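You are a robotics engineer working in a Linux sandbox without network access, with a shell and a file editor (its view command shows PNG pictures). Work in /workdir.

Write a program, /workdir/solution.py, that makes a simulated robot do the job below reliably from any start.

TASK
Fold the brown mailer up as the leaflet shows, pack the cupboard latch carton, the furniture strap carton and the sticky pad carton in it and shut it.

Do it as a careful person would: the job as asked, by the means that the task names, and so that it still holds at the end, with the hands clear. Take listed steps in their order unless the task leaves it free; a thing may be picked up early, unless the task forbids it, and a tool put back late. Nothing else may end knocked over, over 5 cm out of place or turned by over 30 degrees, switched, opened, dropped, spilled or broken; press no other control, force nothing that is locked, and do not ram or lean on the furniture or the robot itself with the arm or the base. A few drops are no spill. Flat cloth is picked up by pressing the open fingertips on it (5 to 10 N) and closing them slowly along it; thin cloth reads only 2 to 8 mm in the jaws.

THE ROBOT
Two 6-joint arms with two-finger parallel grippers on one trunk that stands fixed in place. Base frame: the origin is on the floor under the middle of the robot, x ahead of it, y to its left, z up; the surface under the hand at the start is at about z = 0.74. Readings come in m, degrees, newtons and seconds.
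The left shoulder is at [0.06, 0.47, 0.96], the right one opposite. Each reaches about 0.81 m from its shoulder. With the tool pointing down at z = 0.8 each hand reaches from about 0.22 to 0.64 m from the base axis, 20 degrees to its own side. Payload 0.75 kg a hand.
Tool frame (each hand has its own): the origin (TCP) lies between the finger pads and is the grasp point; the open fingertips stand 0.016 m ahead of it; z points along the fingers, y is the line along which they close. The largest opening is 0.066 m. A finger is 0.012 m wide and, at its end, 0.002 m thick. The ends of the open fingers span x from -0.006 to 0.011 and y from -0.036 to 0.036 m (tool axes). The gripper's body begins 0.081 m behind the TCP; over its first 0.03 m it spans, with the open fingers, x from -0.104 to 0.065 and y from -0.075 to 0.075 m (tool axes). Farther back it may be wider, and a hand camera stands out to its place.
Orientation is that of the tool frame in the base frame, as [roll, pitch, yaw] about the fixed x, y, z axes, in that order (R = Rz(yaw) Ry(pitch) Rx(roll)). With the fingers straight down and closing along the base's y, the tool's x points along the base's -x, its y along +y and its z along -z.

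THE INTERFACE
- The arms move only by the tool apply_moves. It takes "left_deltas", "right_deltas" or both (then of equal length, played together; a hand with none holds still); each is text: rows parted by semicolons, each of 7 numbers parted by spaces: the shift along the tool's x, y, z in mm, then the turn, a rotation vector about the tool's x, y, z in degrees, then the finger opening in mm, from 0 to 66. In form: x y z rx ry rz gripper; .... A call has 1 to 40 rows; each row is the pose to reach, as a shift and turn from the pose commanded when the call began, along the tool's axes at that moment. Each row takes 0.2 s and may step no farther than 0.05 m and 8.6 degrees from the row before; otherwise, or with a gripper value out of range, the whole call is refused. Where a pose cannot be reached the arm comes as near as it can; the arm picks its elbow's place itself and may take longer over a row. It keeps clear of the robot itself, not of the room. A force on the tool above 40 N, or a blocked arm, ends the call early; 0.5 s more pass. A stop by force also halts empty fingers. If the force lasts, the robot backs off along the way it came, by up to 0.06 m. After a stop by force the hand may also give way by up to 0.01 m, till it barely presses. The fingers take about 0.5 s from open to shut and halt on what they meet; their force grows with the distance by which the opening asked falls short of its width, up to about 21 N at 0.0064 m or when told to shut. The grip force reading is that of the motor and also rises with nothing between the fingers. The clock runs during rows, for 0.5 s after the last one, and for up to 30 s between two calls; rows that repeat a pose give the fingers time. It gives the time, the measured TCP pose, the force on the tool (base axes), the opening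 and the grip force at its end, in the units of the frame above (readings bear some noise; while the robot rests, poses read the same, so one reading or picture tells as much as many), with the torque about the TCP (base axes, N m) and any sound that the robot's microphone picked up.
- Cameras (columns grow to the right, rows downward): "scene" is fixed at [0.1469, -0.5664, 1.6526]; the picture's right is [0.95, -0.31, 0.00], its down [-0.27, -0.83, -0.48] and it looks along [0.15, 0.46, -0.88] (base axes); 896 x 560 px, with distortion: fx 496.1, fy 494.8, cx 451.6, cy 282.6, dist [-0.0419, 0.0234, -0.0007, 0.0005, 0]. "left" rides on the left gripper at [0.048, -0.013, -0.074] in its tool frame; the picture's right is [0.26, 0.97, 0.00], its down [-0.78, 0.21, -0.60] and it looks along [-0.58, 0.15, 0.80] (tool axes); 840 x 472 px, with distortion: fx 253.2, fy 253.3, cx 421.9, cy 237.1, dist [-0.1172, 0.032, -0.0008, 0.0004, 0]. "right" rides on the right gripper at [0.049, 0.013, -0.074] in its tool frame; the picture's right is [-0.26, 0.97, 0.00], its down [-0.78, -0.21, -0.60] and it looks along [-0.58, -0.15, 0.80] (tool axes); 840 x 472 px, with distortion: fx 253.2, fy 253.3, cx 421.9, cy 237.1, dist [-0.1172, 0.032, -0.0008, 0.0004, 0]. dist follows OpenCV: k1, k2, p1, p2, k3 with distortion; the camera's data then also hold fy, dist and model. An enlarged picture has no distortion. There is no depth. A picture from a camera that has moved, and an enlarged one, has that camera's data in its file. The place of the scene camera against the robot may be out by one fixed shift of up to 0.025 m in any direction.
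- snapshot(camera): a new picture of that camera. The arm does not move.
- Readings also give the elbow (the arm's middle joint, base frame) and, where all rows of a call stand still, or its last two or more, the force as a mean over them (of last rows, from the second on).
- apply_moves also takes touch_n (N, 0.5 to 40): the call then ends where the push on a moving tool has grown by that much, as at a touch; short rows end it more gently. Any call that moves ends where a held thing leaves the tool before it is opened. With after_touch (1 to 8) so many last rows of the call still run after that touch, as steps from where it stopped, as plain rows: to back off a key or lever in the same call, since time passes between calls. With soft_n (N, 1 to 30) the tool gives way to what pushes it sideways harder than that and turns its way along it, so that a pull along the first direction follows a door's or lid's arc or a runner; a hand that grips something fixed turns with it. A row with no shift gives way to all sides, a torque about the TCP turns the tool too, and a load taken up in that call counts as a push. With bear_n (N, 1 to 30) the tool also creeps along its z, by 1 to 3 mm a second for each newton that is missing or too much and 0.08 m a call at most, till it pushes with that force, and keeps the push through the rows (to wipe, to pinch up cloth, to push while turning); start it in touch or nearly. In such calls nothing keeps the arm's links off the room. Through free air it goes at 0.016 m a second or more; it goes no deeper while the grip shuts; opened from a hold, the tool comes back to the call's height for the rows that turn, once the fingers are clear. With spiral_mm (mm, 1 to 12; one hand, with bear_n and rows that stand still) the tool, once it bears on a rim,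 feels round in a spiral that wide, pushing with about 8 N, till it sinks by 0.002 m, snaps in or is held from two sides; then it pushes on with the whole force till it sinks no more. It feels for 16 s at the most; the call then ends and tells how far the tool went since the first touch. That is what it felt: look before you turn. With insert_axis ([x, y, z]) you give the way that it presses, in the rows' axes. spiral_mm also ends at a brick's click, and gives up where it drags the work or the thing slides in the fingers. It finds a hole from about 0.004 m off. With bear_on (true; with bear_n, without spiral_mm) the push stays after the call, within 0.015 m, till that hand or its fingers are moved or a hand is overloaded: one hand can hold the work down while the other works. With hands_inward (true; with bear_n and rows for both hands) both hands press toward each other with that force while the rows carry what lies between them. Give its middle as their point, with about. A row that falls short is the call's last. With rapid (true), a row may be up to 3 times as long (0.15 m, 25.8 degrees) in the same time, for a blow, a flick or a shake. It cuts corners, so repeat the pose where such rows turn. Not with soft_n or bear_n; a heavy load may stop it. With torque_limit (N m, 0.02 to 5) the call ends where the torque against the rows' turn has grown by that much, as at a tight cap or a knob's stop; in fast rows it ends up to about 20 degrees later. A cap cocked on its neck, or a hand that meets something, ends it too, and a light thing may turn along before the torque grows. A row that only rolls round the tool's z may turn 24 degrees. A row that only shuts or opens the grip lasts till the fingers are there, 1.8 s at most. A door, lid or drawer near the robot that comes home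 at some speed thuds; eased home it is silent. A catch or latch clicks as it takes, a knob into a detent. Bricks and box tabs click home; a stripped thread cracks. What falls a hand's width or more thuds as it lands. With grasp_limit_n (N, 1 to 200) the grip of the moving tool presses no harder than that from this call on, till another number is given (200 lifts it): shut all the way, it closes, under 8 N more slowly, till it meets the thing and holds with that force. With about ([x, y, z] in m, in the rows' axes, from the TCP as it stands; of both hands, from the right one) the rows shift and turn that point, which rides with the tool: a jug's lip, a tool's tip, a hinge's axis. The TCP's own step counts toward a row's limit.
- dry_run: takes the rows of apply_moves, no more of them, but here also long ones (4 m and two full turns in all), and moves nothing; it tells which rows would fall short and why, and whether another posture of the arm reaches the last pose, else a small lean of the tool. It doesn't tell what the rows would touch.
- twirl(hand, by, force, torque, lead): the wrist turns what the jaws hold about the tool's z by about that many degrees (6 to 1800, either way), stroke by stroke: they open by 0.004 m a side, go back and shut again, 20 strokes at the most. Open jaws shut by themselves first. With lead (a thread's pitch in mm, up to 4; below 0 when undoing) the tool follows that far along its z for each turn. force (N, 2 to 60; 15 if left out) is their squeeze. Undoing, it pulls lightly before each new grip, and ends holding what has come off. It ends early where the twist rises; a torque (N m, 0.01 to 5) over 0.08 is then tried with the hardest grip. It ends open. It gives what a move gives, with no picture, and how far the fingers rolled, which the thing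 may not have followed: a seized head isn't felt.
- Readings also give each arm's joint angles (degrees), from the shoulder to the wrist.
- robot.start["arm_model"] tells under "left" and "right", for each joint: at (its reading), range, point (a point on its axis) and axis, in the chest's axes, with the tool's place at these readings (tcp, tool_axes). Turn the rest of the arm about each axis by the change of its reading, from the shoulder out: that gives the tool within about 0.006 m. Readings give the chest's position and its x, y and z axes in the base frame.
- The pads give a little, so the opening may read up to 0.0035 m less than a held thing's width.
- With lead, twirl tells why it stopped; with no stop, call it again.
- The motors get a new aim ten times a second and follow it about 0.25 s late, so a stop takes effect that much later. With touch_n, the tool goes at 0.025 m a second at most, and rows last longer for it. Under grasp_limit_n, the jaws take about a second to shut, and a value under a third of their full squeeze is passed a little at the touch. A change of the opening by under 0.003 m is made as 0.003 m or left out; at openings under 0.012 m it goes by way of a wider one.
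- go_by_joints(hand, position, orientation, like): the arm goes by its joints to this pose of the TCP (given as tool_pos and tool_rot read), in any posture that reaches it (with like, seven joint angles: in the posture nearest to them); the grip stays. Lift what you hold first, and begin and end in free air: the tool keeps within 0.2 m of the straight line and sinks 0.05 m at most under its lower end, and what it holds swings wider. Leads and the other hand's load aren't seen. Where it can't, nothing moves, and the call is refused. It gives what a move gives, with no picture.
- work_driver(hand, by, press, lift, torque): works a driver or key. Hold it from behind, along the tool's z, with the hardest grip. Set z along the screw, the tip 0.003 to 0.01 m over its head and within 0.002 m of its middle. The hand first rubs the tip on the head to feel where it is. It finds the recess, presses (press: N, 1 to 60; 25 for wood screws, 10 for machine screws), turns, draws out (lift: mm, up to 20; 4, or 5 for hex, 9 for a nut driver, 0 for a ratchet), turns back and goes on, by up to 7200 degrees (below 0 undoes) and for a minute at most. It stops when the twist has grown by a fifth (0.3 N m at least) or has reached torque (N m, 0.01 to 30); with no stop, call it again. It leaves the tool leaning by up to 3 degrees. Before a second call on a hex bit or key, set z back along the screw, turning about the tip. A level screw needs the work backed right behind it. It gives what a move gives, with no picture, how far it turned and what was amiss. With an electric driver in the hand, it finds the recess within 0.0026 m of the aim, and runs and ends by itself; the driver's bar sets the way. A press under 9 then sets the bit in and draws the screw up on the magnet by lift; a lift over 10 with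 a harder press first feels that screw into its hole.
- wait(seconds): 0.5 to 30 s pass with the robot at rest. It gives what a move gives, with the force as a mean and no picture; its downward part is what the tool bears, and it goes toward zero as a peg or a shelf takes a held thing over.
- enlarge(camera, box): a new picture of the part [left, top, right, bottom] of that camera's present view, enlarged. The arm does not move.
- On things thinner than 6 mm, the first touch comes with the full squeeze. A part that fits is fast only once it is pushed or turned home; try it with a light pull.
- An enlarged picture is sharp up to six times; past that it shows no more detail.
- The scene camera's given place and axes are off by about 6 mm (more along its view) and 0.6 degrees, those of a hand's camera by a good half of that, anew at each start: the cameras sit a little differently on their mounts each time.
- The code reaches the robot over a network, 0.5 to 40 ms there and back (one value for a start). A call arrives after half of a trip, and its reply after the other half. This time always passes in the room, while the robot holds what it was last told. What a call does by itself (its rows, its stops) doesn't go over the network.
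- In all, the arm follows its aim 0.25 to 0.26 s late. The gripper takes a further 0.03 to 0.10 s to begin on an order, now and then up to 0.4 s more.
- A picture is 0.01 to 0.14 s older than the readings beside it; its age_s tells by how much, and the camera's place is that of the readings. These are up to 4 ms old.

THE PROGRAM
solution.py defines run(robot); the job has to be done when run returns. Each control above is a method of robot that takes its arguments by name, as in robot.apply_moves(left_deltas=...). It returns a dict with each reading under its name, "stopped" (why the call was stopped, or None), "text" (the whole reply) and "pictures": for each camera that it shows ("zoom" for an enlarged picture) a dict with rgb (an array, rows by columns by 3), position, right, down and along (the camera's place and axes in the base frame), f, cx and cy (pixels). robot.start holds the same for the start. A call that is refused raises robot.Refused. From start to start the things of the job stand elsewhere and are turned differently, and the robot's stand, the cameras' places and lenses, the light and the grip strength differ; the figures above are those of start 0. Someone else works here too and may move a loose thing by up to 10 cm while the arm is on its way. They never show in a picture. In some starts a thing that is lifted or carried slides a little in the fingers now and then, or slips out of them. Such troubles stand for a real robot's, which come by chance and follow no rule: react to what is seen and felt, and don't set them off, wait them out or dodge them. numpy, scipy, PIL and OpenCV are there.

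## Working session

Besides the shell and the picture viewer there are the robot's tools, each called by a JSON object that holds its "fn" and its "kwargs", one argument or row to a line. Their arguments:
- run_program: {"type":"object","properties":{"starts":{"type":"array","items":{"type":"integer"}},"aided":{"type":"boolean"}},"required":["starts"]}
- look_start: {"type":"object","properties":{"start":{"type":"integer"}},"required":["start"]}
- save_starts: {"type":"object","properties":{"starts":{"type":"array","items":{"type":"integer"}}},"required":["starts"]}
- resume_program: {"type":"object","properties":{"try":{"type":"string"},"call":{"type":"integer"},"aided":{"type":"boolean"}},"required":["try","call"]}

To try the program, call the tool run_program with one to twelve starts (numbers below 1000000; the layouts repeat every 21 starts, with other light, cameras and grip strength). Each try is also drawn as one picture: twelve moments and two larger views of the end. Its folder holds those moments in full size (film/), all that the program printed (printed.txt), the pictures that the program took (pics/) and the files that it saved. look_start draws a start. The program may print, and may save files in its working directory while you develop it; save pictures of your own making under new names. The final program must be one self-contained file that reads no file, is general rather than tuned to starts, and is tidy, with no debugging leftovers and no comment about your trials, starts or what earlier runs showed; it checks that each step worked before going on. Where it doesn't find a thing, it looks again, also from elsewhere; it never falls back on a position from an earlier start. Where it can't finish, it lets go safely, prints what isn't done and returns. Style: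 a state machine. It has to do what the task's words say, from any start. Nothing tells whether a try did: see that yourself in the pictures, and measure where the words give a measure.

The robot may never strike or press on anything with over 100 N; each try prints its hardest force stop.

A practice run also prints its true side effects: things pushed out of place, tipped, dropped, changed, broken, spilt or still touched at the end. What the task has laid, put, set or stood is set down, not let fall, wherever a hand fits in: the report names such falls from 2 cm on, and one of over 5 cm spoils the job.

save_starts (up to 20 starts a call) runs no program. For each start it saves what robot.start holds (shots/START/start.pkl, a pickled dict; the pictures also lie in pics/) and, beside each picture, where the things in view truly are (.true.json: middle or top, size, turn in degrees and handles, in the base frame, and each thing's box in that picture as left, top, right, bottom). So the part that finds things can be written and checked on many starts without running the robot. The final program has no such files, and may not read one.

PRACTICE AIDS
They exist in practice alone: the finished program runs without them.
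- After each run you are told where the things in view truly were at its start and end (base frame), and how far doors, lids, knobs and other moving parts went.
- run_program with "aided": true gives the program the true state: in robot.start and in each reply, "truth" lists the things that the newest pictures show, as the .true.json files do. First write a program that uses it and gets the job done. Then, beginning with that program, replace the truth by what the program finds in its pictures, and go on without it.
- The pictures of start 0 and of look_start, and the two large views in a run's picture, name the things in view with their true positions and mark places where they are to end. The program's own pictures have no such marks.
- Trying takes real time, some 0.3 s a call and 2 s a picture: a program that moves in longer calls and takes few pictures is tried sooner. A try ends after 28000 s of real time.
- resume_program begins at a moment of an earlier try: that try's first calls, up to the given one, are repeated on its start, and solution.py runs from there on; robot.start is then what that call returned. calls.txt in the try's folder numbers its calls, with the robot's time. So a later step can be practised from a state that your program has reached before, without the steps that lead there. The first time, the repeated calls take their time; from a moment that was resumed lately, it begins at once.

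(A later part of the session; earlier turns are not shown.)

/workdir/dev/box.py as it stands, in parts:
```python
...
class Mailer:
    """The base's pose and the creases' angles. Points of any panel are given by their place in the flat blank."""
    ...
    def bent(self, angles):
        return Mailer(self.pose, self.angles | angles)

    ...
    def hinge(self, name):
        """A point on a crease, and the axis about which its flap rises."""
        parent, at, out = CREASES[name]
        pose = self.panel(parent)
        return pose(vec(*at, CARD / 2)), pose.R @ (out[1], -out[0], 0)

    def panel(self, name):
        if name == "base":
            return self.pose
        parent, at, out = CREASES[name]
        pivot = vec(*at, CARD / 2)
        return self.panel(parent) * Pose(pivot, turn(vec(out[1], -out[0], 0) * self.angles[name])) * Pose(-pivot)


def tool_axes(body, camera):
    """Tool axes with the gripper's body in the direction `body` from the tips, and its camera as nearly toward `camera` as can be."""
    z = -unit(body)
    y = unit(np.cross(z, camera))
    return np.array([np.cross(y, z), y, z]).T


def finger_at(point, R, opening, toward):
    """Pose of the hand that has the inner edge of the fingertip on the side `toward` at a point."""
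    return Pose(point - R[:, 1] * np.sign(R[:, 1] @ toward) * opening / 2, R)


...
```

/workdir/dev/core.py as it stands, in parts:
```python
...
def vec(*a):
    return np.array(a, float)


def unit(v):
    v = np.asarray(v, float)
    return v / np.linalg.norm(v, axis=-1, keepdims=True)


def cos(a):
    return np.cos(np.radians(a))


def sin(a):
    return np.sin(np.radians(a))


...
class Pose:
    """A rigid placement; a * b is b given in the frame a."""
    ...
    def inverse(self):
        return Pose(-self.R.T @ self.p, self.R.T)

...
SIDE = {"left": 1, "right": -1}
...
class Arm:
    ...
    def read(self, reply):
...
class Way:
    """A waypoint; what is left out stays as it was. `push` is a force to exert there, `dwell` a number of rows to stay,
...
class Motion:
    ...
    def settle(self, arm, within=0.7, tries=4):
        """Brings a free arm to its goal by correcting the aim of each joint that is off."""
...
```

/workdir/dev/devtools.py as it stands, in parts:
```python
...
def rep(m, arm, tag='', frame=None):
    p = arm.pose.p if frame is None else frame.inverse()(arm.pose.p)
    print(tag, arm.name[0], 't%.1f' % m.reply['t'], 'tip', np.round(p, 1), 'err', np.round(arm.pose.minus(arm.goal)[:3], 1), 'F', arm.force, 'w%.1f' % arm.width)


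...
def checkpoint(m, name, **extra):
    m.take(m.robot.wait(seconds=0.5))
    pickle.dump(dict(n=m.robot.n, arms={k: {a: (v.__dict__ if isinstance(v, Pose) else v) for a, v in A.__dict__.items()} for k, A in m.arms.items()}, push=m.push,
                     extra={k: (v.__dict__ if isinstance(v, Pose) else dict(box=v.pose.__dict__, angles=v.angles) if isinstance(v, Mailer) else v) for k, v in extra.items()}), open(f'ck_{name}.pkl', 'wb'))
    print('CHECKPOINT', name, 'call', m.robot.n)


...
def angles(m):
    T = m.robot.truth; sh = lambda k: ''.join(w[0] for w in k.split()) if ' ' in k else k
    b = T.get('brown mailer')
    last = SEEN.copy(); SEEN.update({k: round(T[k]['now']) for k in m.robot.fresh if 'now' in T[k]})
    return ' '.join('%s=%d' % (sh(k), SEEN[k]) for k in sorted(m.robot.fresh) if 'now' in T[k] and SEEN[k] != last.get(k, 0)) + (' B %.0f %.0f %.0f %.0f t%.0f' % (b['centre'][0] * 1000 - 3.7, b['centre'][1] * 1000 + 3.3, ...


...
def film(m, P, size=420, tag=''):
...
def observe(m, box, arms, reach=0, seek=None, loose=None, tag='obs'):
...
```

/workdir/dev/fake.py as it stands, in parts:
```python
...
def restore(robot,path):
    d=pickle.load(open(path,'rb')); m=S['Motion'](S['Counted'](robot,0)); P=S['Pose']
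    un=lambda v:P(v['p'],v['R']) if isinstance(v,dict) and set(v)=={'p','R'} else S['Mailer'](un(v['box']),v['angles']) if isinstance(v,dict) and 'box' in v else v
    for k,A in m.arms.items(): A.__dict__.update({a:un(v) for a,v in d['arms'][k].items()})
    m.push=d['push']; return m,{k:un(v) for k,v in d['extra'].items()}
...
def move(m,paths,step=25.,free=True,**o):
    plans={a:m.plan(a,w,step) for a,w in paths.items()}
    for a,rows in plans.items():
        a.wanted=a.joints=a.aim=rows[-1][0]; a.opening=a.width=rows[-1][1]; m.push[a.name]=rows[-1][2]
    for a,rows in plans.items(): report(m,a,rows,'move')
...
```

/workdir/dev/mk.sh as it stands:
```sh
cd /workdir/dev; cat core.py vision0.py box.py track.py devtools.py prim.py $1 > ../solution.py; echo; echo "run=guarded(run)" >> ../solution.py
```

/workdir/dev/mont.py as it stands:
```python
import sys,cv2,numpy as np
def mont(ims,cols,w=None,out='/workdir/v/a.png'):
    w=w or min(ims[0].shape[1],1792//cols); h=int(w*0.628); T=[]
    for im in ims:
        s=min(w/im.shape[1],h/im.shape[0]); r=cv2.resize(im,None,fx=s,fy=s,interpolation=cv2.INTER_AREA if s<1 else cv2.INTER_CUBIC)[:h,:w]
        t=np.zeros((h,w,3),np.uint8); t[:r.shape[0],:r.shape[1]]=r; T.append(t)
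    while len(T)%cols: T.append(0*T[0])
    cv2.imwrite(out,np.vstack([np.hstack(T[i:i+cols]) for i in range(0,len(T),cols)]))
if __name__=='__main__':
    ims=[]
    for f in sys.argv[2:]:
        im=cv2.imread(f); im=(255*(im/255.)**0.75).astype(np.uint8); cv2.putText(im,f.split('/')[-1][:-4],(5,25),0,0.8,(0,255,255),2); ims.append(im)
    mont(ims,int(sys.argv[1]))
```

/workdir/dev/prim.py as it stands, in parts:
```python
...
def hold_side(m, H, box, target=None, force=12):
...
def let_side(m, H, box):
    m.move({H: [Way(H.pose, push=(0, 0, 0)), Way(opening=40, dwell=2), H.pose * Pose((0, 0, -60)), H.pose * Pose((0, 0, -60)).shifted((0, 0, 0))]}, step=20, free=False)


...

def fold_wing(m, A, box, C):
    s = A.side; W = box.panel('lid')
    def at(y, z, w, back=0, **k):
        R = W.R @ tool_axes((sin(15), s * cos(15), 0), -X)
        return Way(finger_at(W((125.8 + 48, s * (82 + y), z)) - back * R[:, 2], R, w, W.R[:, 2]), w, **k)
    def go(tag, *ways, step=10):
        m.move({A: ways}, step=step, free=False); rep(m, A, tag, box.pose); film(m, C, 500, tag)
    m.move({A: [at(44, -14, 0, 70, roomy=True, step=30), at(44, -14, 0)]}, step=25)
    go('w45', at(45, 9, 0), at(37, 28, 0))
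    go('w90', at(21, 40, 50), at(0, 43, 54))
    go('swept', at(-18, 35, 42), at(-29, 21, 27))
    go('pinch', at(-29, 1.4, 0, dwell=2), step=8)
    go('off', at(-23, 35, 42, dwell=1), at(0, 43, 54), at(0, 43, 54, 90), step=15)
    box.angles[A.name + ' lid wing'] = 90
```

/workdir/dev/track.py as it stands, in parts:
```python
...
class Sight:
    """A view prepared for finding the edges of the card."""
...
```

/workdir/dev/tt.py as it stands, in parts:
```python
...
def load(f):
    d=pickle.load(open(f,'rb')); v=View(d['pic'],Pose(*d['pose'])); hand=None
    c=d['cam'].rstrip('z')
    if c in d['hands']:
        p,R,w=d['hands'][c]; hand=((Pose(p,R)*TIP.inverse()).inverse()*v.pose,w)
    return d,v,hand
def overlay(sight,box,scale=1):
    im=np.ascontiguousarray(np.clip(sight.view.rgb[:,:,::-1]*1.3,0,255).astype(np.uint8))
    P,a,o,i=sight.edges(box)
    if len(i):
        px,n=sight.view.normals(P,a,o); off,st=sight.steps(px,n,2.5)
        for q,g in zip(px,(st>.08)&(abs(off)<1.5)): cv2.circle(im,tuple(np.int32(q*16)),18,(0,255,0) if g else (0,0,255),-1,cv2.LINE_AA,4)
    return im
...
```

View /workdir/v/a.png

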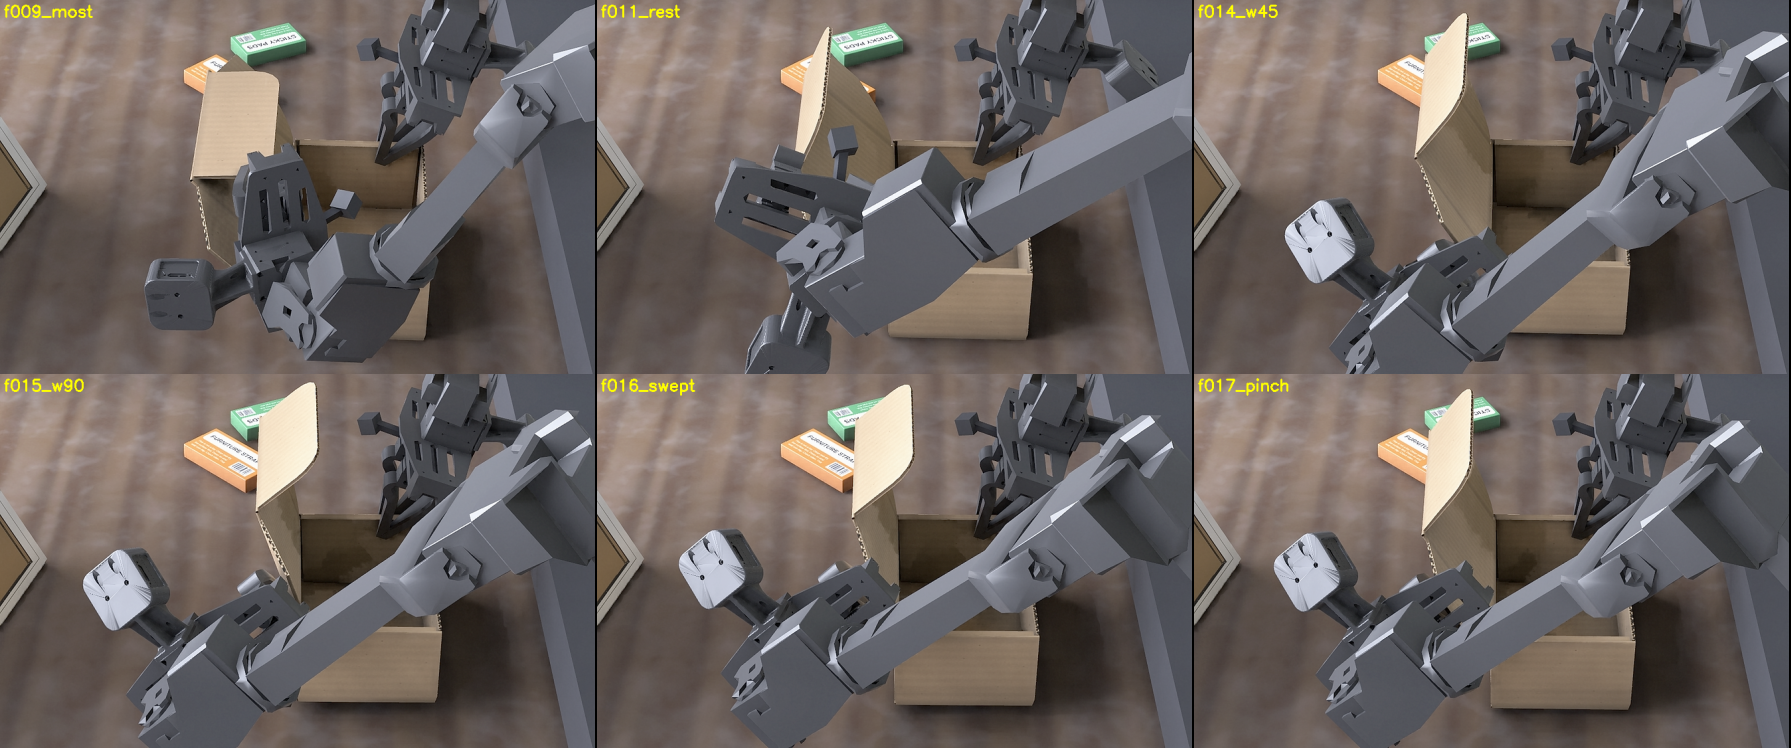

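```bash
cd /workdir/dev; python3 - <<'E'
s=open('prim.py').read()
s=s[:s.index('def fold_wing')]
s+='''def fold_wing(m, A, box, C, most=112):
    s, name = A.side, A.name + ' lid wing'; W = box.panel('lid')
    def fork(a, w=0, out=0, force=0, **k):
        F = box.bent({name: a}).panel(name)
        return Way(F * Pose((188, s * (82 + 44), 1.4), tool_axes((.3, s, 0), -X)) * Pose((0, 0, -out)), w, push=force * F.R[:, 2], **k)
    def at(a, r, w, back=0, force=0, **k):
        R = W.R @ tool_axes((.27, s, 0), -X)
        return Way(finger_at(W((178, s * (82 + r * cos(a)), 1.4 + r * sin(a))) - back * R[:, 2], R, w, W.R[:, 2]), w, push=force * W.R @ (0, -s * sin(a), cos(a)), **k)
    def go(tag, *ways, step=10):
        m.move({A: ways}, step=step, free=False); rep(m, A, tag, box.pose); film(m, C, 500, tag)
    m.move({A: [fork(0, 40, 60, roomy=True, step=30), fork(0, 40)]}, step=15)
    go('pinch', fork(0, dwell=2))
    go('w45', *[fork(a, force=.3 + a / 60) for a in (15, 30, 45)])
    go('most', *[fork(a, force=.3 + a / 60) for a in np.linspace(45, most, 6)[1:]])
    box.angles[name] = 58
    go('free', fork(90, force=1), fork(62), fork(62, 30, dwell=2), fork(62, 30, 40), step=15)
    m.move({A: [at(40, 46, 54, 50), at(40, 46, 54)]}, step=20)
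    go('w90', at(65, 44, 54), at(90, 43, 54, force=1))
    box.angles[name] = 145
    go('swept', at(117, 40, 44, force=1.5), at(145, 36, 28, force=1.5))
    go('pinch', at(180, 30, 0, dwell=2), step=8)
    go('off', at(125, 42, 44, dwell=1), at(90, 44, 54), at(60, 50, 54, 70), step=15)
    box.angles[name] = 90
'''
open('prim.py','w').write(s)
E
cat > e14.py <<'E'
def run(robot):
    m,ex=restore(robot,'/workdir/runs/052_start2/ck_tuck.pkl'); L,R=m.arms['left'],m.arms['right']
    box=ex['box']; C=vec(390,0,840)
    observe(m,box,[L,R],0,seek={'lid':25},loose={'tuck flap':10})
    fold_wing(m,L,box,C)
    checkpoint(m,'wing1',box=box)
    hold_side(m,L,box); let_side(m,R,box)
    observe(m,box,[L,R],4,seek={'lid':15},loose={'tuck flap':10})
    fold_wing(m,R,box,C)
    checkpoint(m,'wing2',box=box)
E
sh mk.sh e14.py; python3 fake.py
```

```text
  ! pinch 1138 move l fing/llw=0
  ! w45 1138 move l fing/llw=-1
  ! free 1138 move l fing/llw=0
  ! w90 1138 move l fing/llw=-1
  ! pinch 1138 move l fing/llw=-1 fing/lid=0
  ! hold_side 1100 move l fing/lfe=-0 fing/low=-0 fing/lwt=-1 fing/liw=-0
  ! hold_side 1103 move l fing/lfe=-0 fing/low=-0 fing/lwt=-1 fing/liw=-0
  ! let_side 1107 move r fing/rfe=-1 fing/row=-1 fing/rwt=-1 fing/riw=-1
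  ! pinch 1138 move r fing/rlw=0
  ! w45 1138 move r fing/rlw=-1
  ! free 1138 move r fing/rlw=0
  ! w90 1138 move r fing/rlw=-1
  ! pinch 1138 move r fing/rlw=-1 fing/lid=0
ok
```

{"fn": "resume_program", "kwargs": {
  "try": "052_start2",
  "call": 438,
  "aided": true
}}

```text
start 2: the program ran to its end; ended at 616 s after 33 calls; force stops 0; side effects: mailer right dust is still touched; mailer left side is still touched; mailer left inner is still touched; picture: runs/053_start2/film.png
truly, at the start (base frame, m): brown mailer middle [0.323, -0.035, 0.741], turned -109.0 degrees; cupboard latch carton middle [0.394, 0.347, 0.748], turned -29.0 degrees; brown mailer inside top [0.327, -0.036, 0.743], turned -109.0 degrees; furniture strap carton middle [0.433, -0.279, 0.748], turned 149.0 degrees; sticky pad carton middle [0.417, -0.375, 0.748], turned 26.0 degrees; brown mailer left front ear middle [0.275, 0.103, 0.741], turned to -0.0 degrees (shut 90.0, open 0.0); brown mailer left outer wall middle [0.364, 0.087, 0.741], turned to -0.0 degrees (shut 90.0, open 0.0); brown mailer front wall middle [0.237, -0.006, 0.741], turned to 0.0 degrees (shut 90.0, open 0.0); brown mailer left wall top middle [0.376, 0.123, 0.741], turned to 0.0 degrees (shut 90.0, open 0.0); brown mailer left inner wall middle [0.388, 0.158, 0.741], turned to 0.0 degrees (shut 90.0, open 0.0); brown mailer right inner wall middle [0.258, -0.227, 0.741], turned to 0.0 degrees (shut 90.0, open 0.0); brown mailer right wall top middle [0.27, -0.192, 0.741], turned to 0.0 degrees (shut 90.0, open 0.0); brown mailer right back ear middle [0.371, -0.172, 0.741], turned to 0.0 degrees (shut 90.0, open 0.0); brown mailer right outer wall middle [0.282, -0.156, 0.741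], turned to -0.0 degrees (shut 90.0, open 0.0); brown mailer left back ear middle [0.445, 0.046, 0.741], turned to 0.0 degrees (shut 90.0, open 0.0); brown mailer right lid wing middle [0.459, -0.194, 0.741], turned to 0.0 degrees (shut 90.0, open 0.0)
truly, at the end (base frame, m): brown mailer middle [0.333, -0.005, 0.742], turned -92.0 degrees; cupboard latch carton middle [0.4, 0.378, 0.748], turned -12.0 degrees; brown mailer inside top [0.337, -0.005, 0.743], turned -92.0 degrees; furniture strap carton middle [0.455, -0.292, 0.748], turned 134.0 degrees; sticky pad carton middle [0.417, -0.375, 0.748], turned 26.0 degrees; brown mailer left wall top middle [0.336, 0.084, 0.81], turned to 93.3 degrees (shut 90.0, open 0.0); brown mailer right lid wing middle [0.401, -0.107, 0.867], turned to 44.4 degrees (shut 90.0, open 0.0); brown mailer left outer wall middle [0.336, 0.088, 0.776], turned to 90.3 degrees (shut 90.0, open 0.0); brown mailer left inner wall middle [0.336, 0.081, 0.776], turned to 87.0 degrees (shut 90.0, open 0.0); brown mailer left back ear middle [0.367, 0.084, 0.775], turned to 89.9 degrees (shut 90.0, open 0.0); brown mailer front wall middle [0.276, -0.003, 0.776], turned to 89.5 degrees (shut 90.0, open 0.0); brown mailer right wall top middle [0.33, -0.095, 0.811], turned to 92.0 degrees (shut 90.0, open 0.0); brown mailer left lid wing middle [0.4, 0.075, 0.87], turned to 90.2 degrees (shut 90.0, open 0.0); brown mailer back wall middle [0.39, -0.007, 0.776], turned to 89.7 degrees (shut 90.0, open 0.0); brown mailer right back ear middle [0.362, -0.096, 0.775], turned to 89.5 degrees (shut 90.0, open 0.0); brown mailer lid middle [0.419, -0.008, 0.857], turned to -32.0 degrees (shut 90.0, open 0.0)
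truly, parts that move: brown mailer left front ear turns from 90 (shut) to 0 (open) degrees: -0 at the start, -0 to 89.9 on the way, 89.9 at the end; brown mailer left outer wall turns from 90 (shut) to 0 (open) degrees: -0 at the start, -0 to 90.3 on the way, 90.3 at the end; brown mailer front wall turns from 90 (shut) to 0 (open) degrees: 0 at the start, 0 to 89.5 on the way, 89.5 at the end; brown mailer left wall top turns from 90 (shut) to 0 (open) degrees: 0 at the start, 0 to 93.3 on the way, 93.3 at the end; brown mailer left inner wall turns from 90 (shut) to 0 (open) degrees: 0 at the start, 0 to 87.1 on the way, 87 at the end; brown mailer right inner wall turns from 90 (shut) to 0 (open) degrees: 0 at the start, 0 to 87.4 on the way, 87.4 at the end; brown mailer right wall top turns from 90 (shut) to 0 (open) degrees: 0 at the start, 0 to 93.3 on the way, 92 at the end; brown mailer right back ear turns from 90 (shut) to 0 (open) degrees: 0 at the start, 0 to 89.8 on the way, 89.5 at the end
  <2 obs> [328.8  -2.5] -1.1 lid=-41~0.5 tf=68~10.0 201/329 | bw=89 fw=89 liw=86 llw=-1 lwt=93 lid=-43 rfe=90 riw=87 row=90 rwt=93 B 330 -3 1 -0 t0
pinch l t575.0 tip [105.9 124.5 114.1] err [ 1.  -1.5 -0.5] F [-4.7  2.2  3.6] w2.2
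  [3 pinch] lbe=90 llw=-2 rbe=90 B 330 -3 0 -1 t0
w45 l t577.4 tip [ 82.5 112.6 137.7] err [-0.3 -0.5  1.2] F [ 4.  -0.9 -0.4] w2.2
  [4 w45] llw=44 lid=-44 B 330 -3 1 -1 t0
most l t580.1 tip [ 77.8  64.2 144.6] err [ 1.8 -1.3  1.3] F [-2.4  6.2  2.3] w1.9
  [5 most] llw=112 lid=-46 tf=67 B 329 -3 0 -0 t0
free l t583.7 tip [ 62.6 123.  173.8] err [ 1.2  2.3 -0.1] F [ 3.5 -3.8 -2.3] w30.1
  [6 free] llw=56 B 329 -3 1 -0 t0
w90 l t588.0 tip [ 87.1  82.4 118.5] err [ 0.6  0.4 -0.3] F [-3.6  2.8  1.7] w54.2
  [7 w90] llw=90 lid=-43 B 329 -3 2 -0 t1
swept l t589.4 tip [ 97.6  56.2 110.6] err [ 4.5  3.6 -1.5] F [-4.2  3.9  2.7] w28.5
  [8 swept] llw=141 lid=-51 tf=66 B 330 -3 1 -1 t0
pinch l t590.6 tip [100.8  54.7 109.4] err [3.  2.7 1.9] F [-5.4  3.9  6.1] w5.6
  [9 pinch] fw=90 llw=172 lid=-46 B 330 -4 0 -1 t0
off l t593.4 tip [ 98.7 176.3 131.1] err [-0.3  1.8 -0.8] F [ 4.5 -2.5 -4.2] w53.6
  [10 off] llw=90 lid=-43 B 330 -4 1 -1 t0
CHECKPOINT wing1 call 460
side l t602.1 tip [-19.2  89.4  51.4] err [ 2.8 -0.7 -0.6] F [-1.4  1.5  2. ] w8.7
side l t603.4 tip [-19.5  89.3  50.9] err [ 2.4 -0.8 -1.1] F [-1.2  3.9 16.4] w8.7
  <12 obs> [328.   -2.6] -1.7 lid=-29~1.1 tf=68~10.0 137/245 | lfe=90 liw=87 low=90 rwt=92 B 328 -2 0 -1 t0
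pinch r t613.6 tip [  96.6 -124.9  123.2] err [1.8 1.1 0.6] F [-4.4 -2.5  2.4] w2.2
  [13 pinch] rlw=-1 B 329 -2 0 -1 t0
w45 r t616.0 tip [  68.5 -112.2  141.8] err [-0.2  0.9  2.2] F [ 2.7  0.  -2.5] w1.9
  [14 w45] bw=90 rlw=44 B 329 -2 1 -1 t0
FAILED Trouble the right arm cannot reach [ 388. -109.  883.] [  43.   11.  126.  151.    7. -124.] [ 47.98  10.8  123.39  87.07  -5.41 -55.37] [('run', 1160), ('fold_wing', 1142), ('go', 1138), ('move', 297), ('plan', 260), ('line', 248)] fold_wing(m,R,box,C)
```

```bash
cd /workdir/dev; cat tt.py t1.py; cat ../runs/053_start2/printed.txt | tail -12; python3 - <<'E'
import pickle,glob
for f in sorted(glob.glob('/workdir/runs/053_start2/pic0*.pkl')):
    d=pickle.load(open(f,'rb')); print(f[-10:],d['tag'],d['cam'],{k:v.get('now') for k,v in d['truth'].items() if 'lid' in k or 'tuck' in k})
E
```

```text
import pickle,sys,time
for _f in ('core','vision0','box','track'): exec(open('/workdir/dev/%s.py'%_f).read())
np.set_printoptions(precision=1, suppress=True, linewidth=170)
ab=lambda n:''.join(x[0] for x in n.split()) if ' ' in n else n
def load(f):
    d=pickle.load(open(f,'rb')); v=View(d['pic'],Pose(*d['pose'])); hand=None
    c=d['cam'].rstrip('z')
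    if c in d['hands']:
        p,R,w=d['hands'][c]; hand=((Pose(p,R)*TIP.inverse()).inverse()*v.pose,w)
    return d,v,hand
def overlay(sight,box,scale=1):
    im=np.ascontiguousarray(np.clip(sight.view.rgb[:,:,::-1]*1.3,0,255).astype(np.uint8))
    P,a,o,i=sight.edges(box)
    if len(i):
        px,n=sight.view.normals(P,a,o); off,st=sight.steps(px,n,2.5)
        for q,g in zip(px,(st>.08)&(abs(off)<1.5)): cv2.circle(im,tuple(np.int32(q*16)),18,(0,255,0) if g else (0,0,255),-1,cv2.LINE_AA,4)
    return im
def say(box,met,doubt): return '%s %.1f '%(box.pose.p[:2],box.yaw)+' '.join('%s=%.0f~%.1f'%(ab(k),box.angles[k],v) for k,v in doubt.items() if k in CREASES)+' | %d/%d'%tuple(np.sum(list(met.values()),0))+' d%s'%np.array([doubt[k] for k in('x','y','yaw')])
exec(open('/workdir/dev/tt.py').read())
print([k for k,c in PANELS.items() if depth_in(c,c.mean(0))<0])
ims=[];rng=np.random.default_rng(0)
for f in ['024_start2/pic003','024_start2/pic004','024_start2/pic005','024_start2/pic014','024_start2/pic015','025_start2/pic007','025_start2/pic008']:
    d,v,hand=load('/workdir/runs/%s.pkl'%f)
    print(f)
    for k in range(3):
        e=rng.uniform(-1,1,3)*(18,18,7)
        box=Mailer(on_table(394+e[0],19+e[1],-2+e[2]),{'back wall':76,'left back ear':-15,'right back ear':-15})
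        t=time.time(); s=Sight(v,box,hand); t1=time.time()
        b=seek_base([s],box,30,10); t2=time.time(); b=seek_angle([s],b,'back wall',12);  t3=time.time()
        r=refine([s],b,{'back wall':5,'left back ear':10,'right back ear':10,'lid':3}); print('  ',say(*r),'t %.2f %.2f %.2f %.2f'%(t1-t,t2-t1,t3-t2,time.time()-t3))
    ims.append(overlay(s,r[0]))
cv2.imwrite('/workdir/v/a.png',np.vstack([np.hstack(ims[:2]),np.hstack([ims[2],ims[4]])]))
  [9 pinch] fw=90 llw=172 lid=-46 B 330 -4 0 -1 t0
off l t593.4 tip [ 98.7 176.3 131.1] err [-0.3  1.8 -0.8] F [ 4.5 -2.5 -4.2] w53.6
  [10 off] llw=90 lid=-43 B 330 -4 1 -1 t0
CHECKPOINT wing1 call 460
side l t602.1 tip [-19.2  89.4  51.4] err [ 2.8 -0.7 -0.6] F [-1.4  1.5  2. ] w8.7
side l t603.4 tip [-19.5  89.3  50.9] err [ 2.4 -0.8 -1.1] F [-1.2  3.9 16.4] w8.7
  <12 obs> [328.   -2.6] -1.7 lid=-29~1.1 tf=68~10.0 137/245 | lfe=90 liw=87 low=90 rwt=92 B 328 -2 0 -1 t0
pinch r t613.6 tip [  96.6 -124.9  123.2] err [1.8 1.1 0.6] F [-4.4 -2.5  2.4] w2.2
  [13 pinch] rlw=-1 B 329 -2 0 -1 t0
w45 r t616.0 tip [  68.5 -112.2  141.8] err [-0.2  0.9  2.2] F [ 2.7  0.  -2.5] w1.9
  [14 w45] bw=90 rlw=44 B 329 -2 1 -1 t0
FAILED Trouble the right arm cannot reach [ 388. -109.  883.] [  43.   11.  126.  151.    7. -124.] [ 47.98  10.8  123.39  87.07  -5.41 -55.37] [('run', 1160), ('fold_wing', 1142), ('go', 1138), ('move', 297), ('plan', 260), ('line', 248)] fold_wing(m,R,box,C)
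pic001.pkl obs left {'lid': -43.4, 'right lid wing': 0.1, 'left lid wing': -1.4}
pic002.pkl obs right {'lid': -43.4, 'left lid wing': -1.4, 'right lid wing': 0.1}
pic003.pkl pinch scene {'left lid wing': -1.8, 'right lid wing': 0.1}
pic004.pkl w45 scene {'lid': -44.3, 'left lid wing': 43.6}
pic005.pkl most scene {'lid': -46.0, 'left lid wing': 111.6, 'tuck flap': 66.7}
pic006.pkl free scene {'left lid wing': 55.5, 'right lid wing': 0.1, 'tuck flap': 66.7}
pic007.pkl w90 scene {'lid': -42.6, 'left lid wing': 89.7, 'tuck flap': 66.6}
pic008.pkl swept scene {'lid': -51.3, 'left lid wing': 140.8, 'tuck flap': 66.5}
pic009.pkl pinch scene {'lid': -46.5, 'left lid wing': 172.0, 'tuck flap': 66.3}
pic010.pkl off scene {'lid': -43.3, 'left lid wing': 90.2, 'right lid wing': 0.1}
pic011.pkl obs left {}
pic012.pkl obs right {}
pic013.pkl pinch scene {'left lid wing': 90.2, 'right lid wing': -0.6}
pic014.pkl w45 scene {'left lid wing': 90.2, 'right lid wing': 44.4}
```

```bash
cd /workdir/dev; cat > ov.py <<'E'
"""ov.py RUN FITNO PICNO... : overlay a saved fit on pictures"""
exec(open('/workdir/dev/tt.py').read())
import glob
run=glob.glob('/workdir/runs/%03d_*'%int(sys.argv[1]))[0]
p,R,a=pickle.load(open(run+'/fit%03d.pkl'%int(sys.argv[2]),'rb')); box=Mailer(Pose(p,R),a)
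ims=[]
for n in sys.argv[3:]:
    d,v,hand=load(run+'/pic%03d.pkl'%int(n)); ims.append(overlay(Sight(v,box,hand),box))
cv2.imwrite('/workdir/v/a.png',np.hstack(ims))
E
python3 ov.py 53 12 11 12
```

```text
(no output)
```

View /workdir/v/a.png

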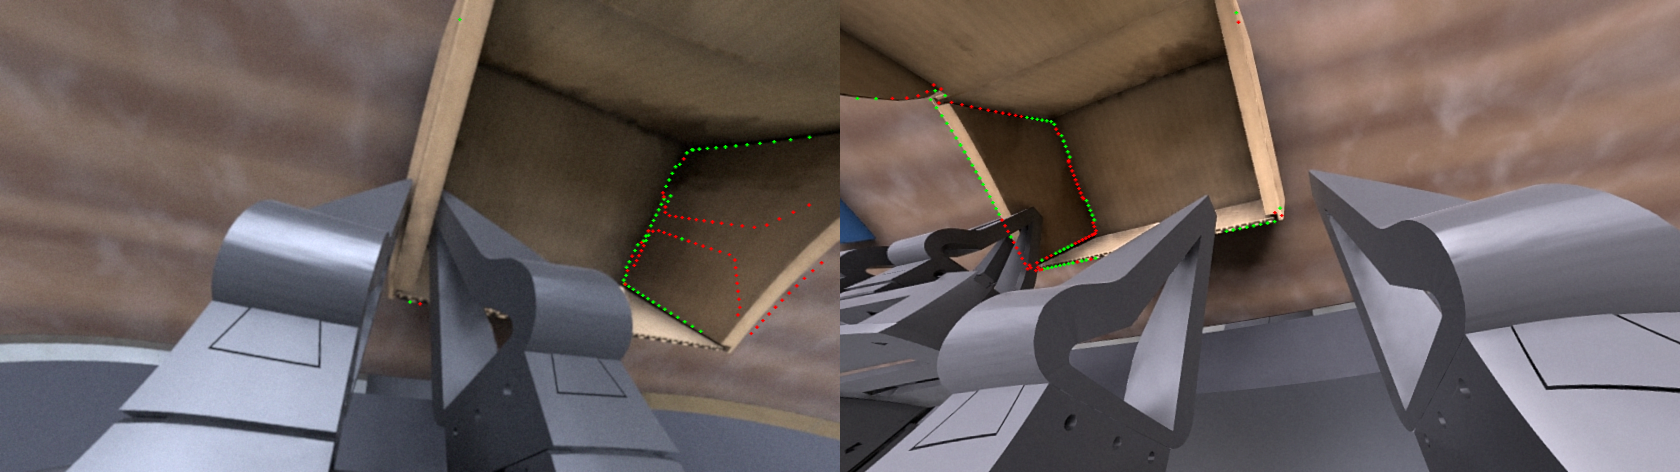

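```bash
cd /workdir/dev; cat >> prim.py <<'E'


def hold_top(m, H, box, force=15):
    s = H.side
    m.move({H: [Way(box.pose * Pose((0, s * 130, 120), tool_axes((0, .75 * s, 1), -X)), 0, roomy=True)]}, step=25)
    P = lambda z: box.pose * Pose((0, s * 90.5, z), tool_axes((0, .75 * s, 1), -X))
    m.move({H: [P(80)]}); m.settle(H)
    m.move({H: [Way(P(71), step=4), Way(push=(0, 0, -force))]}, free=False); rep(m, H, 'top', box.pose)


def pre_close(m, A, box, C, cam=1):
    s, B = A.side, box.pose
    def at(u, z, lean, **k):
        return Way(B * Pose((u, s * 20, z), tool_axes((np.tan(np.radians(lean)), s * .45, 1), (0, cam * s, 0))), 0, **k)
    def on(a, r=88, **k):
        return at(56.6 - r * sin(a) + 3 * cos(a), 70.6 + r * cos(a) + 2 * sin(a), 15 - a / 4, push=(.8 + a / 80) * B.R @ (-cos(a), 0, -sin(a)), **k)
    def go(tag, *ways, step=12):
        m.move({A: ways}, step=step, free=False); rep(m, A, tag, B); film(m, C, 500, tag)
    corner = B.inverse()(box.hinge('tuck flap')[0])
    m.move({A: [at(100, 240, 0, roomy=True), at(corner[0] + 20, 230, 10), at(corner[0] + 20, corner[2] - 15, 15)]})
    go('up', at(100, 148, 15, push=-B.R[:, 0]), on(0))
    go('l45', on(15), on(30), on(45))
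    go('l78', on(60), on(70), on(78))
    go('off', on(60), on(45), on(30), at(30, 200, 5, push=(0, 0, 0)))
    box.angles['lid'] = 36


def close_lid(m, A, box, C, cam=1):
    s, B = A.side, box.pose
    def fork(a, t, d=40, r=35, gap=0, f=(0, 0), front=None, **k):
        b = box.bent({'lid': a, 'tuck flap': t})
        P1, P2 = (B.inverse()(b.panel(n)((235.3 + x, s * 20, -gap))) for n, x in (('lid', -d), ('tuck flap', r)))
        P2 = P2 if front is None else P1 + 62 * vec(-cos(front), 0, -sin(front))
        across = unit(P1 - P2); R = tool_axes(np.cross(across, Y) + s * .35 * Y, (0, cam * s, 0))
        return Way(B * Pose((P1 + P2) / 2, R), min(66, np.linalg.norm(P1 - P2)), push=f[0] * b.panel('lid').R[:, 2] + f[1] * b.panel('tuck flap').R[:, 2], **k)
    def go(tag, *ways, step=8):
        m.move({A: ways}, step=step, free=False); rep(m, A, tag, B); film(m, C, 400, tag)
    a0, t0 = box.angles['lid'], box.angles['tuck flap']
    m.move({A: [fork(a0, t0, gap=25, roomy=True), fork(a0, t0, gap=5)]})
    go('on', fork(a0 + 4, t0 + 6, f=(.5, .5)))
    go('bent', fork(43, 90, f=(1, 2)), fork(45, 105, f=(1, 3)), fork(46, 120, f=(1.2, 4), dwell=1))
    go('l56', fork(56, 120, f=(1.6, 4)))
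    go('l67', fork(67, 114, f=(2, 3.5)))
    go('let', fork(67, 104, f=(2, 1.5)), fork(68, 100, d=30, front=15, f=(2, 0)))
    go('l90', fork(80, 90, d=25, front=15, f=(3, 0)), fork(90, 90, d=22, front=15, f=(4, 0)))
    checkpoint(m, 'l90', box=box)
    go('f12', fork(91, 90, d=22, front=15, f=(12, 0), dwell=1))
    go('off', fork(90, 90, d=22, front=15), fork(90, 90, d=22, front=15, gap=50))
E
cat > e15.py <<'E'
def run(robot):
    m,ex=restore(robot,'/workdir/runs/053_start2/ck_wing1.pkl'); L,R=m.arms['left'],m.arms['right']
    box=ex['box']; C=vec(360,0,840)
    for s in SIDE: box.angles.update({s+' outer wall':90,s+' wall top':93,s+' inner wall':87,s+' front ear':90,s+' back ear':90})
    hold_side(m,L,box); let_side(m,R,box)
    box.angles['lid']=-43
    fold_wing(m,R,box,C)
    checkpoint(m,'wing2',box=box)
    hold_top(m,R,box); let_side(m,L,box)
    pre_close(m,L,box,C)
    observe(m,box,[L],0,seek={'lid':20},loose={'tuck flap':10})
    checkpoint(m,'pre',box=box)
    close_lid(m,L,box,C)
E
sh mk.sh e15.py; python3 fake.py; sed -i 's/C, cam=1)/C, cam=-1)/' prim.py;  sh mk.sh e15.py; python3 fake.py | tail -n +9
```

```text
  ! hold_side 1100 move l fing/lfe=0 fing/low=-0 fing/lwt=-1 fing/liw=-0
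  ! hold_side 1103 move l fing/lfe=0 fing/low=-0 fing/lwt=-1 fing/liw=-0
  ! let_side 1107 move r fing/rfe=-1 fing/row=-1 fing/rwt=-1 fing/riw=-1
  ! pinch 1138 move r fing/rlw=0
  ! w45 1138 move r fing/rlw=-1
  ! free 1138 move r fing/rlw=0
  ! w90 1138 move r fing/rlw=-1
  ! pinch 1138 move r fing/rlw=-1 fing/lid=0
  ! let_side 1107 move l fing/lfe=0 fing/low=-0 fing/lwt=-1 fing/liw=-0
FAILED Trouble('the left arm cannot reach [490.  14. 970.] [ 40.  42.  41.  26.  82. -56.] None') [('run', 10), ('pre_close', 1171), ('move', 38), ('plan', 260), ('line', 248)]

  ! let_side 1107 move l fing/lfe=0 fing/low=-0 fing/lwt=-1 fing/liw=-0
FAILED Trouble('the left arm cannot reach [490.  14. 970.] [ 38.  53.  21.  29.  93. 126.] None') [('run', 10), ('pre_close', 1171), ('move', 38), ('plan', 260), ('line', 248)]
```

```bash
cd /workdir/dev; python3 - <<'E'
s=open('prim.py').read()
a=s.index('def pre_close'); b=s.index('def close_lid')
s=s[:a]+'''def pre_close(m, A, box, C):
    s, B = A.side, box.pose; R = B.R @ tool_axes((.2, s, .55), Z)
    def on(a, gap=2, v=58, force=0, **k):
        lid = box.bent({'lid': a}).panel('lid')
        return Way(Pose(lid((212, s * v, -gap)), R), 0, push=force * lid.R[:, 2], **k)
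    def go(tag, *ways, step=12):
        m.move({A: ways}, step=step, free=False); rep(m, A, tag, B); film(m, C, 500, tag)
    a0 = box.angles['lid']
    m.move({A: [Way(Pose(B((0, s * 170, 150)), R), roomy=True), on(a0, 32, 150), on(a0, 32)]})
    go('up', on(a0 / 2, 10, force=.5), on(0, 5, force=1))
    go('l45', *[on(a, force=1 + a / 80) for a in (15, 30, 45)])
    go('l78', *[on(a, force=1 + a / 80) for a in (60, 70, 78)])
    go('off', on(60), on(45), on(30), on(22), on(22, v=170))
    box.angles['lid'] = 36


'''+s[b:]
open('prim.py','w').write(s)
E
sh mk.sh e15.py; python3 fake.py | tail -n +9;  sed -i 's/C, cam=-1)/C, cam=1)/' prim.py; sh mk.sh e15.py; python3 fake.py | tail -n +9
```

```text
  ! let_side 1107 move l fing/lfe=0 fing/low=-0 fing/lwt=-1 fing/liw=-0
  ! pre_close 1170 move l fing/llw=2 fing/lid=2
  ! up 1168 move l fing/llw=-1 fing/lid=-1 fing/tf=-0
  ! l45 1168 move l fing/llw=-1
  ! on 1187 move l fing/tf=2
  ! bent 1187 move l fing/tf=-1 fing/lid=-1
  ! l56 1187 move l fing/lid=-1 fing/tf=-1
  ! l67 1187 move l fing/lid=-1 fing/tf=-1 rail/tf=-0 q6room=9
  ! let 1187 move l fing/lid=-1 fing/tf=-1 rail/tf=2
  ! l90 1187 move l fing/lid=-1 fing/tf=-1 rail/tf=-1 rail/lid=-0
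  ! f12 1187 move l fing/tf=-1 rail/lid=5 rail/tf=-1
  ! off 1187 move l fing/tf=-1 rail/lid=2 rail/tf=-1
ok

  ! let_side 1107 move l fing/lfe=0 fing/low=-0 fing/lwt=-1 fing/liw=-0
  ! pre_close 1170 move l fing/llw=2 fing/lid=2
  ! up 1168 move l fing/llw=-1 fing/lid=-1 fing/tf=-0
  ! l45 1168 move l fing/llw=-1
  ! bent 1187 move l fing/tf=-1 fing/lid=-1
  ! l56 1187 move l fing/lid=-1 fing/tf=-1
  ! l67 1187 move l fing/lid=-1 fing/tf=-1 rail/tf=1
  ! let 1187 move l fing/lid=-1 fing/tf=-1 rail/tf=3
  ! l90 1187 move l fing/lid=0 fing/tf=-1 rail/tf=-1 rail/lid=1 cam/tf=2
  ! f12 1187 move l fing/tf=-1 rail/lid=5 rail/tf=-1 cam/tf=4
  ! off 1187 move l fing/tf=-1 rail/lid=3 rail/tf=-1 cam/tf=3
ok
```

{"fn": "resume_program", "kwargs": {
  "try": "053_start2",
  "call": 460,
  "aided": true
}}

```text
start 2: the program ran to its end; ended at 688 s after 62 calls; force stops 0; side effects: mailer right roll is still touched; picture: runs/054_start2/film.png
truly, at the start (base frame, m): brown mailer middle [0.323, -0.035, 0.741], turned -109.0 degrees; cupboard latch carton middle [0.394, 0.347, 0.748], turned -29.0 degrees; brown mailer inside top [0.327, -0.036, 0.743], turned -109.0 degrees; furniture strap carton middle [0.433, -0.279, 0.748], turned 149.0 degrees; sticky pad carton middle [0.417, -0.375, 0.748], turned 26.0 degrees; brown mailer left front ear middle [0.275, 0.103, 0.741], turned to -0.0 degrees (shut 90.0, open 0.0); brown mailer left outer wall middle [0.364, 0.087, 0.741], turned to -0.0 degrees (shut 90.0, open 0.0); brown mailer front wall middle [0.237, -0.006, 0.741], turned to 0.0 degrees (shut 90.0, open 0.0); brown mailer left wall top middle [0.376, 0.123, 0.741], turned to 0.0 degrees (shut 90.0, open 0.0); brown mailer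 left inner wall middle [0.388, 0.158, 0.741], turned to 0.0 degrees (shut 90.0, open 0.0); brown mailer right inner wall middle [0.258, -0.227, 0.741], turned to 0.0 degrees (shut 90.0, open 0.0); brown mailer right wall top middle [0.27, -0.192, 0.741], turned to 0.0 degrees (shut 90.0, open 0.0); brown mailer right back ear middle [0.371, -0.172, 0.741], turned to 0.0 degrees (shut 90.0, open 0.0); brown mailer right outer wall middle [0.282, -0.156, 0.741], turned to -0.0 degrees (shut 90.0, open 0.0); brown mailer left back ear middle [0.445, 0.046, 0.741], turned to 0.0 degrees (shut 90.0, open 0.0); brown mailer right lid wing middle [0.459, -0.194, 0.741], turned to 0.0 degrees (shut 90.0, open 0.0)
truly, at the end (base frame, m): brown mailer middle [0.334, -0.005, 0.741], turned -91.0 degrees; cupboard latch carton middle [0.4, 0.378, 0.748], turned -12.0 degrees; furniture strap carton middle [0.455, -0.292, 0.748], turned 134.0 degrees; sticky pad carton middle [0.417, -0.375, 0.748], turned 26.0 degrees; brown mailer right wall top middle [0.332, -0.095, 0.81], turned to 92.1 degrees (shut 90.0, open 0.0); brown mailer right lid wing middle [0.334, -0.087, 0.783], turned to 90.2 degrees (shut 90.0, open 0.0); brown mailer right outer wall middle [0.332, -0.098, 0.776], turned to 89.7 degrees (shut 90.0, open 0.0); brown mailer right inner wall middle [0.332, -0.091, 0.776], turned to 87.3 degrees (shut 90.0, open 0.0); brown mailer right front ear middle [0.301, -0.094, 0.775], turned to 90.0 degrees (shut 90.0, open 0.0); brown mailer lid middle [0.334, -0.005, 0.808], turned to 91.3 degrees (shut 90.0, open 0.0); brown mailer front wall middle [0.277, -0.004, 0.776], turned to 89.3 degrees (shut 90.0, open 0.0); brown mailer tuck flap middle [0.28, -0.004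, 0.775], turned to 88.4 degrees (shut 90.0, open 0.0); brown mailer left wall top middle [0.336, 0.085, 0.81], turned to 92.3 degrees (shut 90.0, open 0.0); brown mailer left front ear middle [0.304, 0.086, 0.775], turned to 89.5 degrees (shut 90.0, open 0.0); brown mailer left lid wing middle [0.337, 0.077, 0.783], turned to 90.1 degrees (shut 90.0, open 0.0); brown mailer back wall middle [0.39, -0.006, 0.776], turned to 91.1 degrees (shut 90.0, open 0.0)
truly, parts that move: brown mailer left front ear turns from 90 (shut) to 0 (open) degrees: -0 at the start, -0 to 90 on the way, 89.5 at the end; brown mailer left outer wall turns from 90 (shut) to 0 (open) degrees: -0 at the start, -0 to 90.3 on the way, 89.6 at the end; brown mailer front wall turns from 90 (shut) to 0 (open) degrees: 0 at the start, 0 to 89.5 on the way, 89.3 at the end; brown mailer left wall top turns from 90 (shut) to 0 (open) degrees: 0 at the start, 0 to 93.5 on the way, 92.3 at the end; brown mailer left inner wall turns from 90 (shut) to 0 (open) degrees: 0 at the start, 0 to 87.1 on the way, 87 at the end; brown mailer right inner wall turns from 90 (shut) to 0 (open) degrees: 0 at the start, 0 to 87.3 on the way, 87.3 at the end; brown mailer right wall top turns from 90 (shut) to 0 (open) degrees: 0 at the start, 0 to 93.1 on the way, 92.1 at the end; brown mailer right back ear turns from 90 (shut) to 0 (open) degrees: 0 at the start, 0 to 90 on the way, 90 at the end
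=44 B 328 -2 1 -1 t0
most r t618.6 tip [ 81.5 -65.9 143.6] err [ 3.2 -0.5  0.8] F [-3.8 -8.4  2. ] w2.2
  [3 most] lid=-47 rlw=112 tf=66 B 329 -2 0 -1 t0
free r t622.2 tip [  66.3 -121.1  173.9] err [ 1.6 -0.5 -0. ] F [ 4.   3.  -1.8] w30.1
  [4 free] rlw=56 B 329 -2 0 -1 t0
w90 r t627.1 tip [ 89.6 -82.4 116.6] err [ 1.6 -0.4 -1.3] F [-5.8 -3.1  1.7] w54.6
  [5 w90] lid=-42 rlw=95 B 329 -2 1 -1 t0
swept r t628.5 tip [ 99.  -54.5 110.1] err [ 4.6 -2.  -1. ] F [-3.9 -3.   2.4] w27.9
  [6 swept] lid=-52 rlw=146 B 329 -2 1 -1 t0
pinch r t629.7 tip [103.3 -52.3 108.3] err [ 4.3 -0.3  2.1] F [-6.3 -4.1  5.2] w6.2
  [7 pinch] bw=89 lid=-48 rlw=172 B 330 -2 0 -0 t0
off r t632.5 tip [ 101.4 -174.2  130.6] err [ 0.4  0.4 -0.1] F [ 4.   0.2 -3.8] w54.2
  [8 off] lid=-43 rlw=90 B 330 -2 0 -0 t0
CHECKPOINT wing2 call 484
top r t642.4 tip [  0.1 -90.5  71.1] err [ 0.1 -0.   0.1] F [ 0.  -0.5 23.1] w0.0
up l t659.1 tip [ 74.3  59.3 153.2] err [ 1.5  1.2 -2.9] F [ 6.7 -1.8 -3.6] w0.0
  [9 up] bw=91 lwt=92 lid=-6 rfe=90 riw=87 row=90 B 330 -2 1 -0 t1
l45 l t661.0 tip [  9.6  59.5 136. ] err [ 3.   1.4 -1.4] F [ 6.2 -2.2 -2.5] w0.0
  [10 l45] lid=38 B 330 -2 0 -0 t0
l78 l t662.8 tip [-18.7  58.   97. ] err [ 2.3 -0.1  0. ] F [1.5 0.5 3.6] w0.0
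  [11 l78]  B 330 -2 0 -0 t0
off l t667.2 tip [ 38.2 169.  155.4] err [ 1.1 -1.   2.1] F [ 4.1 -2.1 -3.1] w0.0
  [12 off] lid=32 B 330 -2 1 -0 t0
  <13 obs> [327.1  -3.1] -1.3 lid=41~0.6 tf=59~0.8 125/178 |  B 330 -2 1 -0 t0
CHECKPOINT pre call 504
on l t674.8 tip [-14.4  19.2 130.6] err [ 0.5 -0.8 -3. ] F [ 4.5 -5.1 -0.3] w66.0
  [14 on] lid=42 tf=70 B 330 -2 0 -0 t0
bent l t676.8 tip [ -4.   20.1 120.7] err [0.7 0.1 0.1] F [-0.3 -4.5  1.6] w40.9
  [15 bent] lid=50 tf=125 B 330 -2 0 -0 t0
l56 l t677.8 tip [ -8.   20.9 107.8] err [ 4.5  0.8 -0.7] F [ 0.  -4.6 -0.2] w40.6
  [16 l56] lid=53 tf=126 B 330 -2 0 -0 t0
l67 l t679.5 tip [-14.5  21.7  93.9] err [5.7 1.5 0.1] F [-2.2 -1.   4.6] w44.0
  [17 l67] lid=61 tf=124 B 330 -2 0 -0 t0
let l t680.8 tip [-32.8  22.3  98.7] err [7.3 2.2 0.6] F [ 2.  -1.  -1.4] w62.3
  [18 let] fw=89 lid=60 tf=106 B 330 -2 0 -0 t0
l90 l t682.4 tip [-51.   24.6  65.1] err [ 5.2  4.5 -4.3] F [ 2.  -0.5  4.4] w62.3
  [19 l90] lid=89 tf=91 B 330 -2 0 -0 t0
CHECKPOINT l90 call 518
f12 l t684.8 tip [-52.8  25.4  60.6] err [ 3.6  5.3 -7.3] F [ 2.4 -1.3 13.8] w62.9
  [20 f12] lid=91 tf=88 B 330 -2 0 -0 t0
off l t687.6 tip [-49.5  20.8 118.1] err [ 3.5  0.7 -1.2] F [ 0.3 -0.3 -4.2] w61.7
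  [21 off]  B 330 -2 0 -0 t0
```

```bash
cd /workdir/runs/054_start2; grep TEXT printed.txt; python3 /workdir/dev/mont.py 3 f012* f015* f017* f018* f019* f021*
```

```text
(no output)
```

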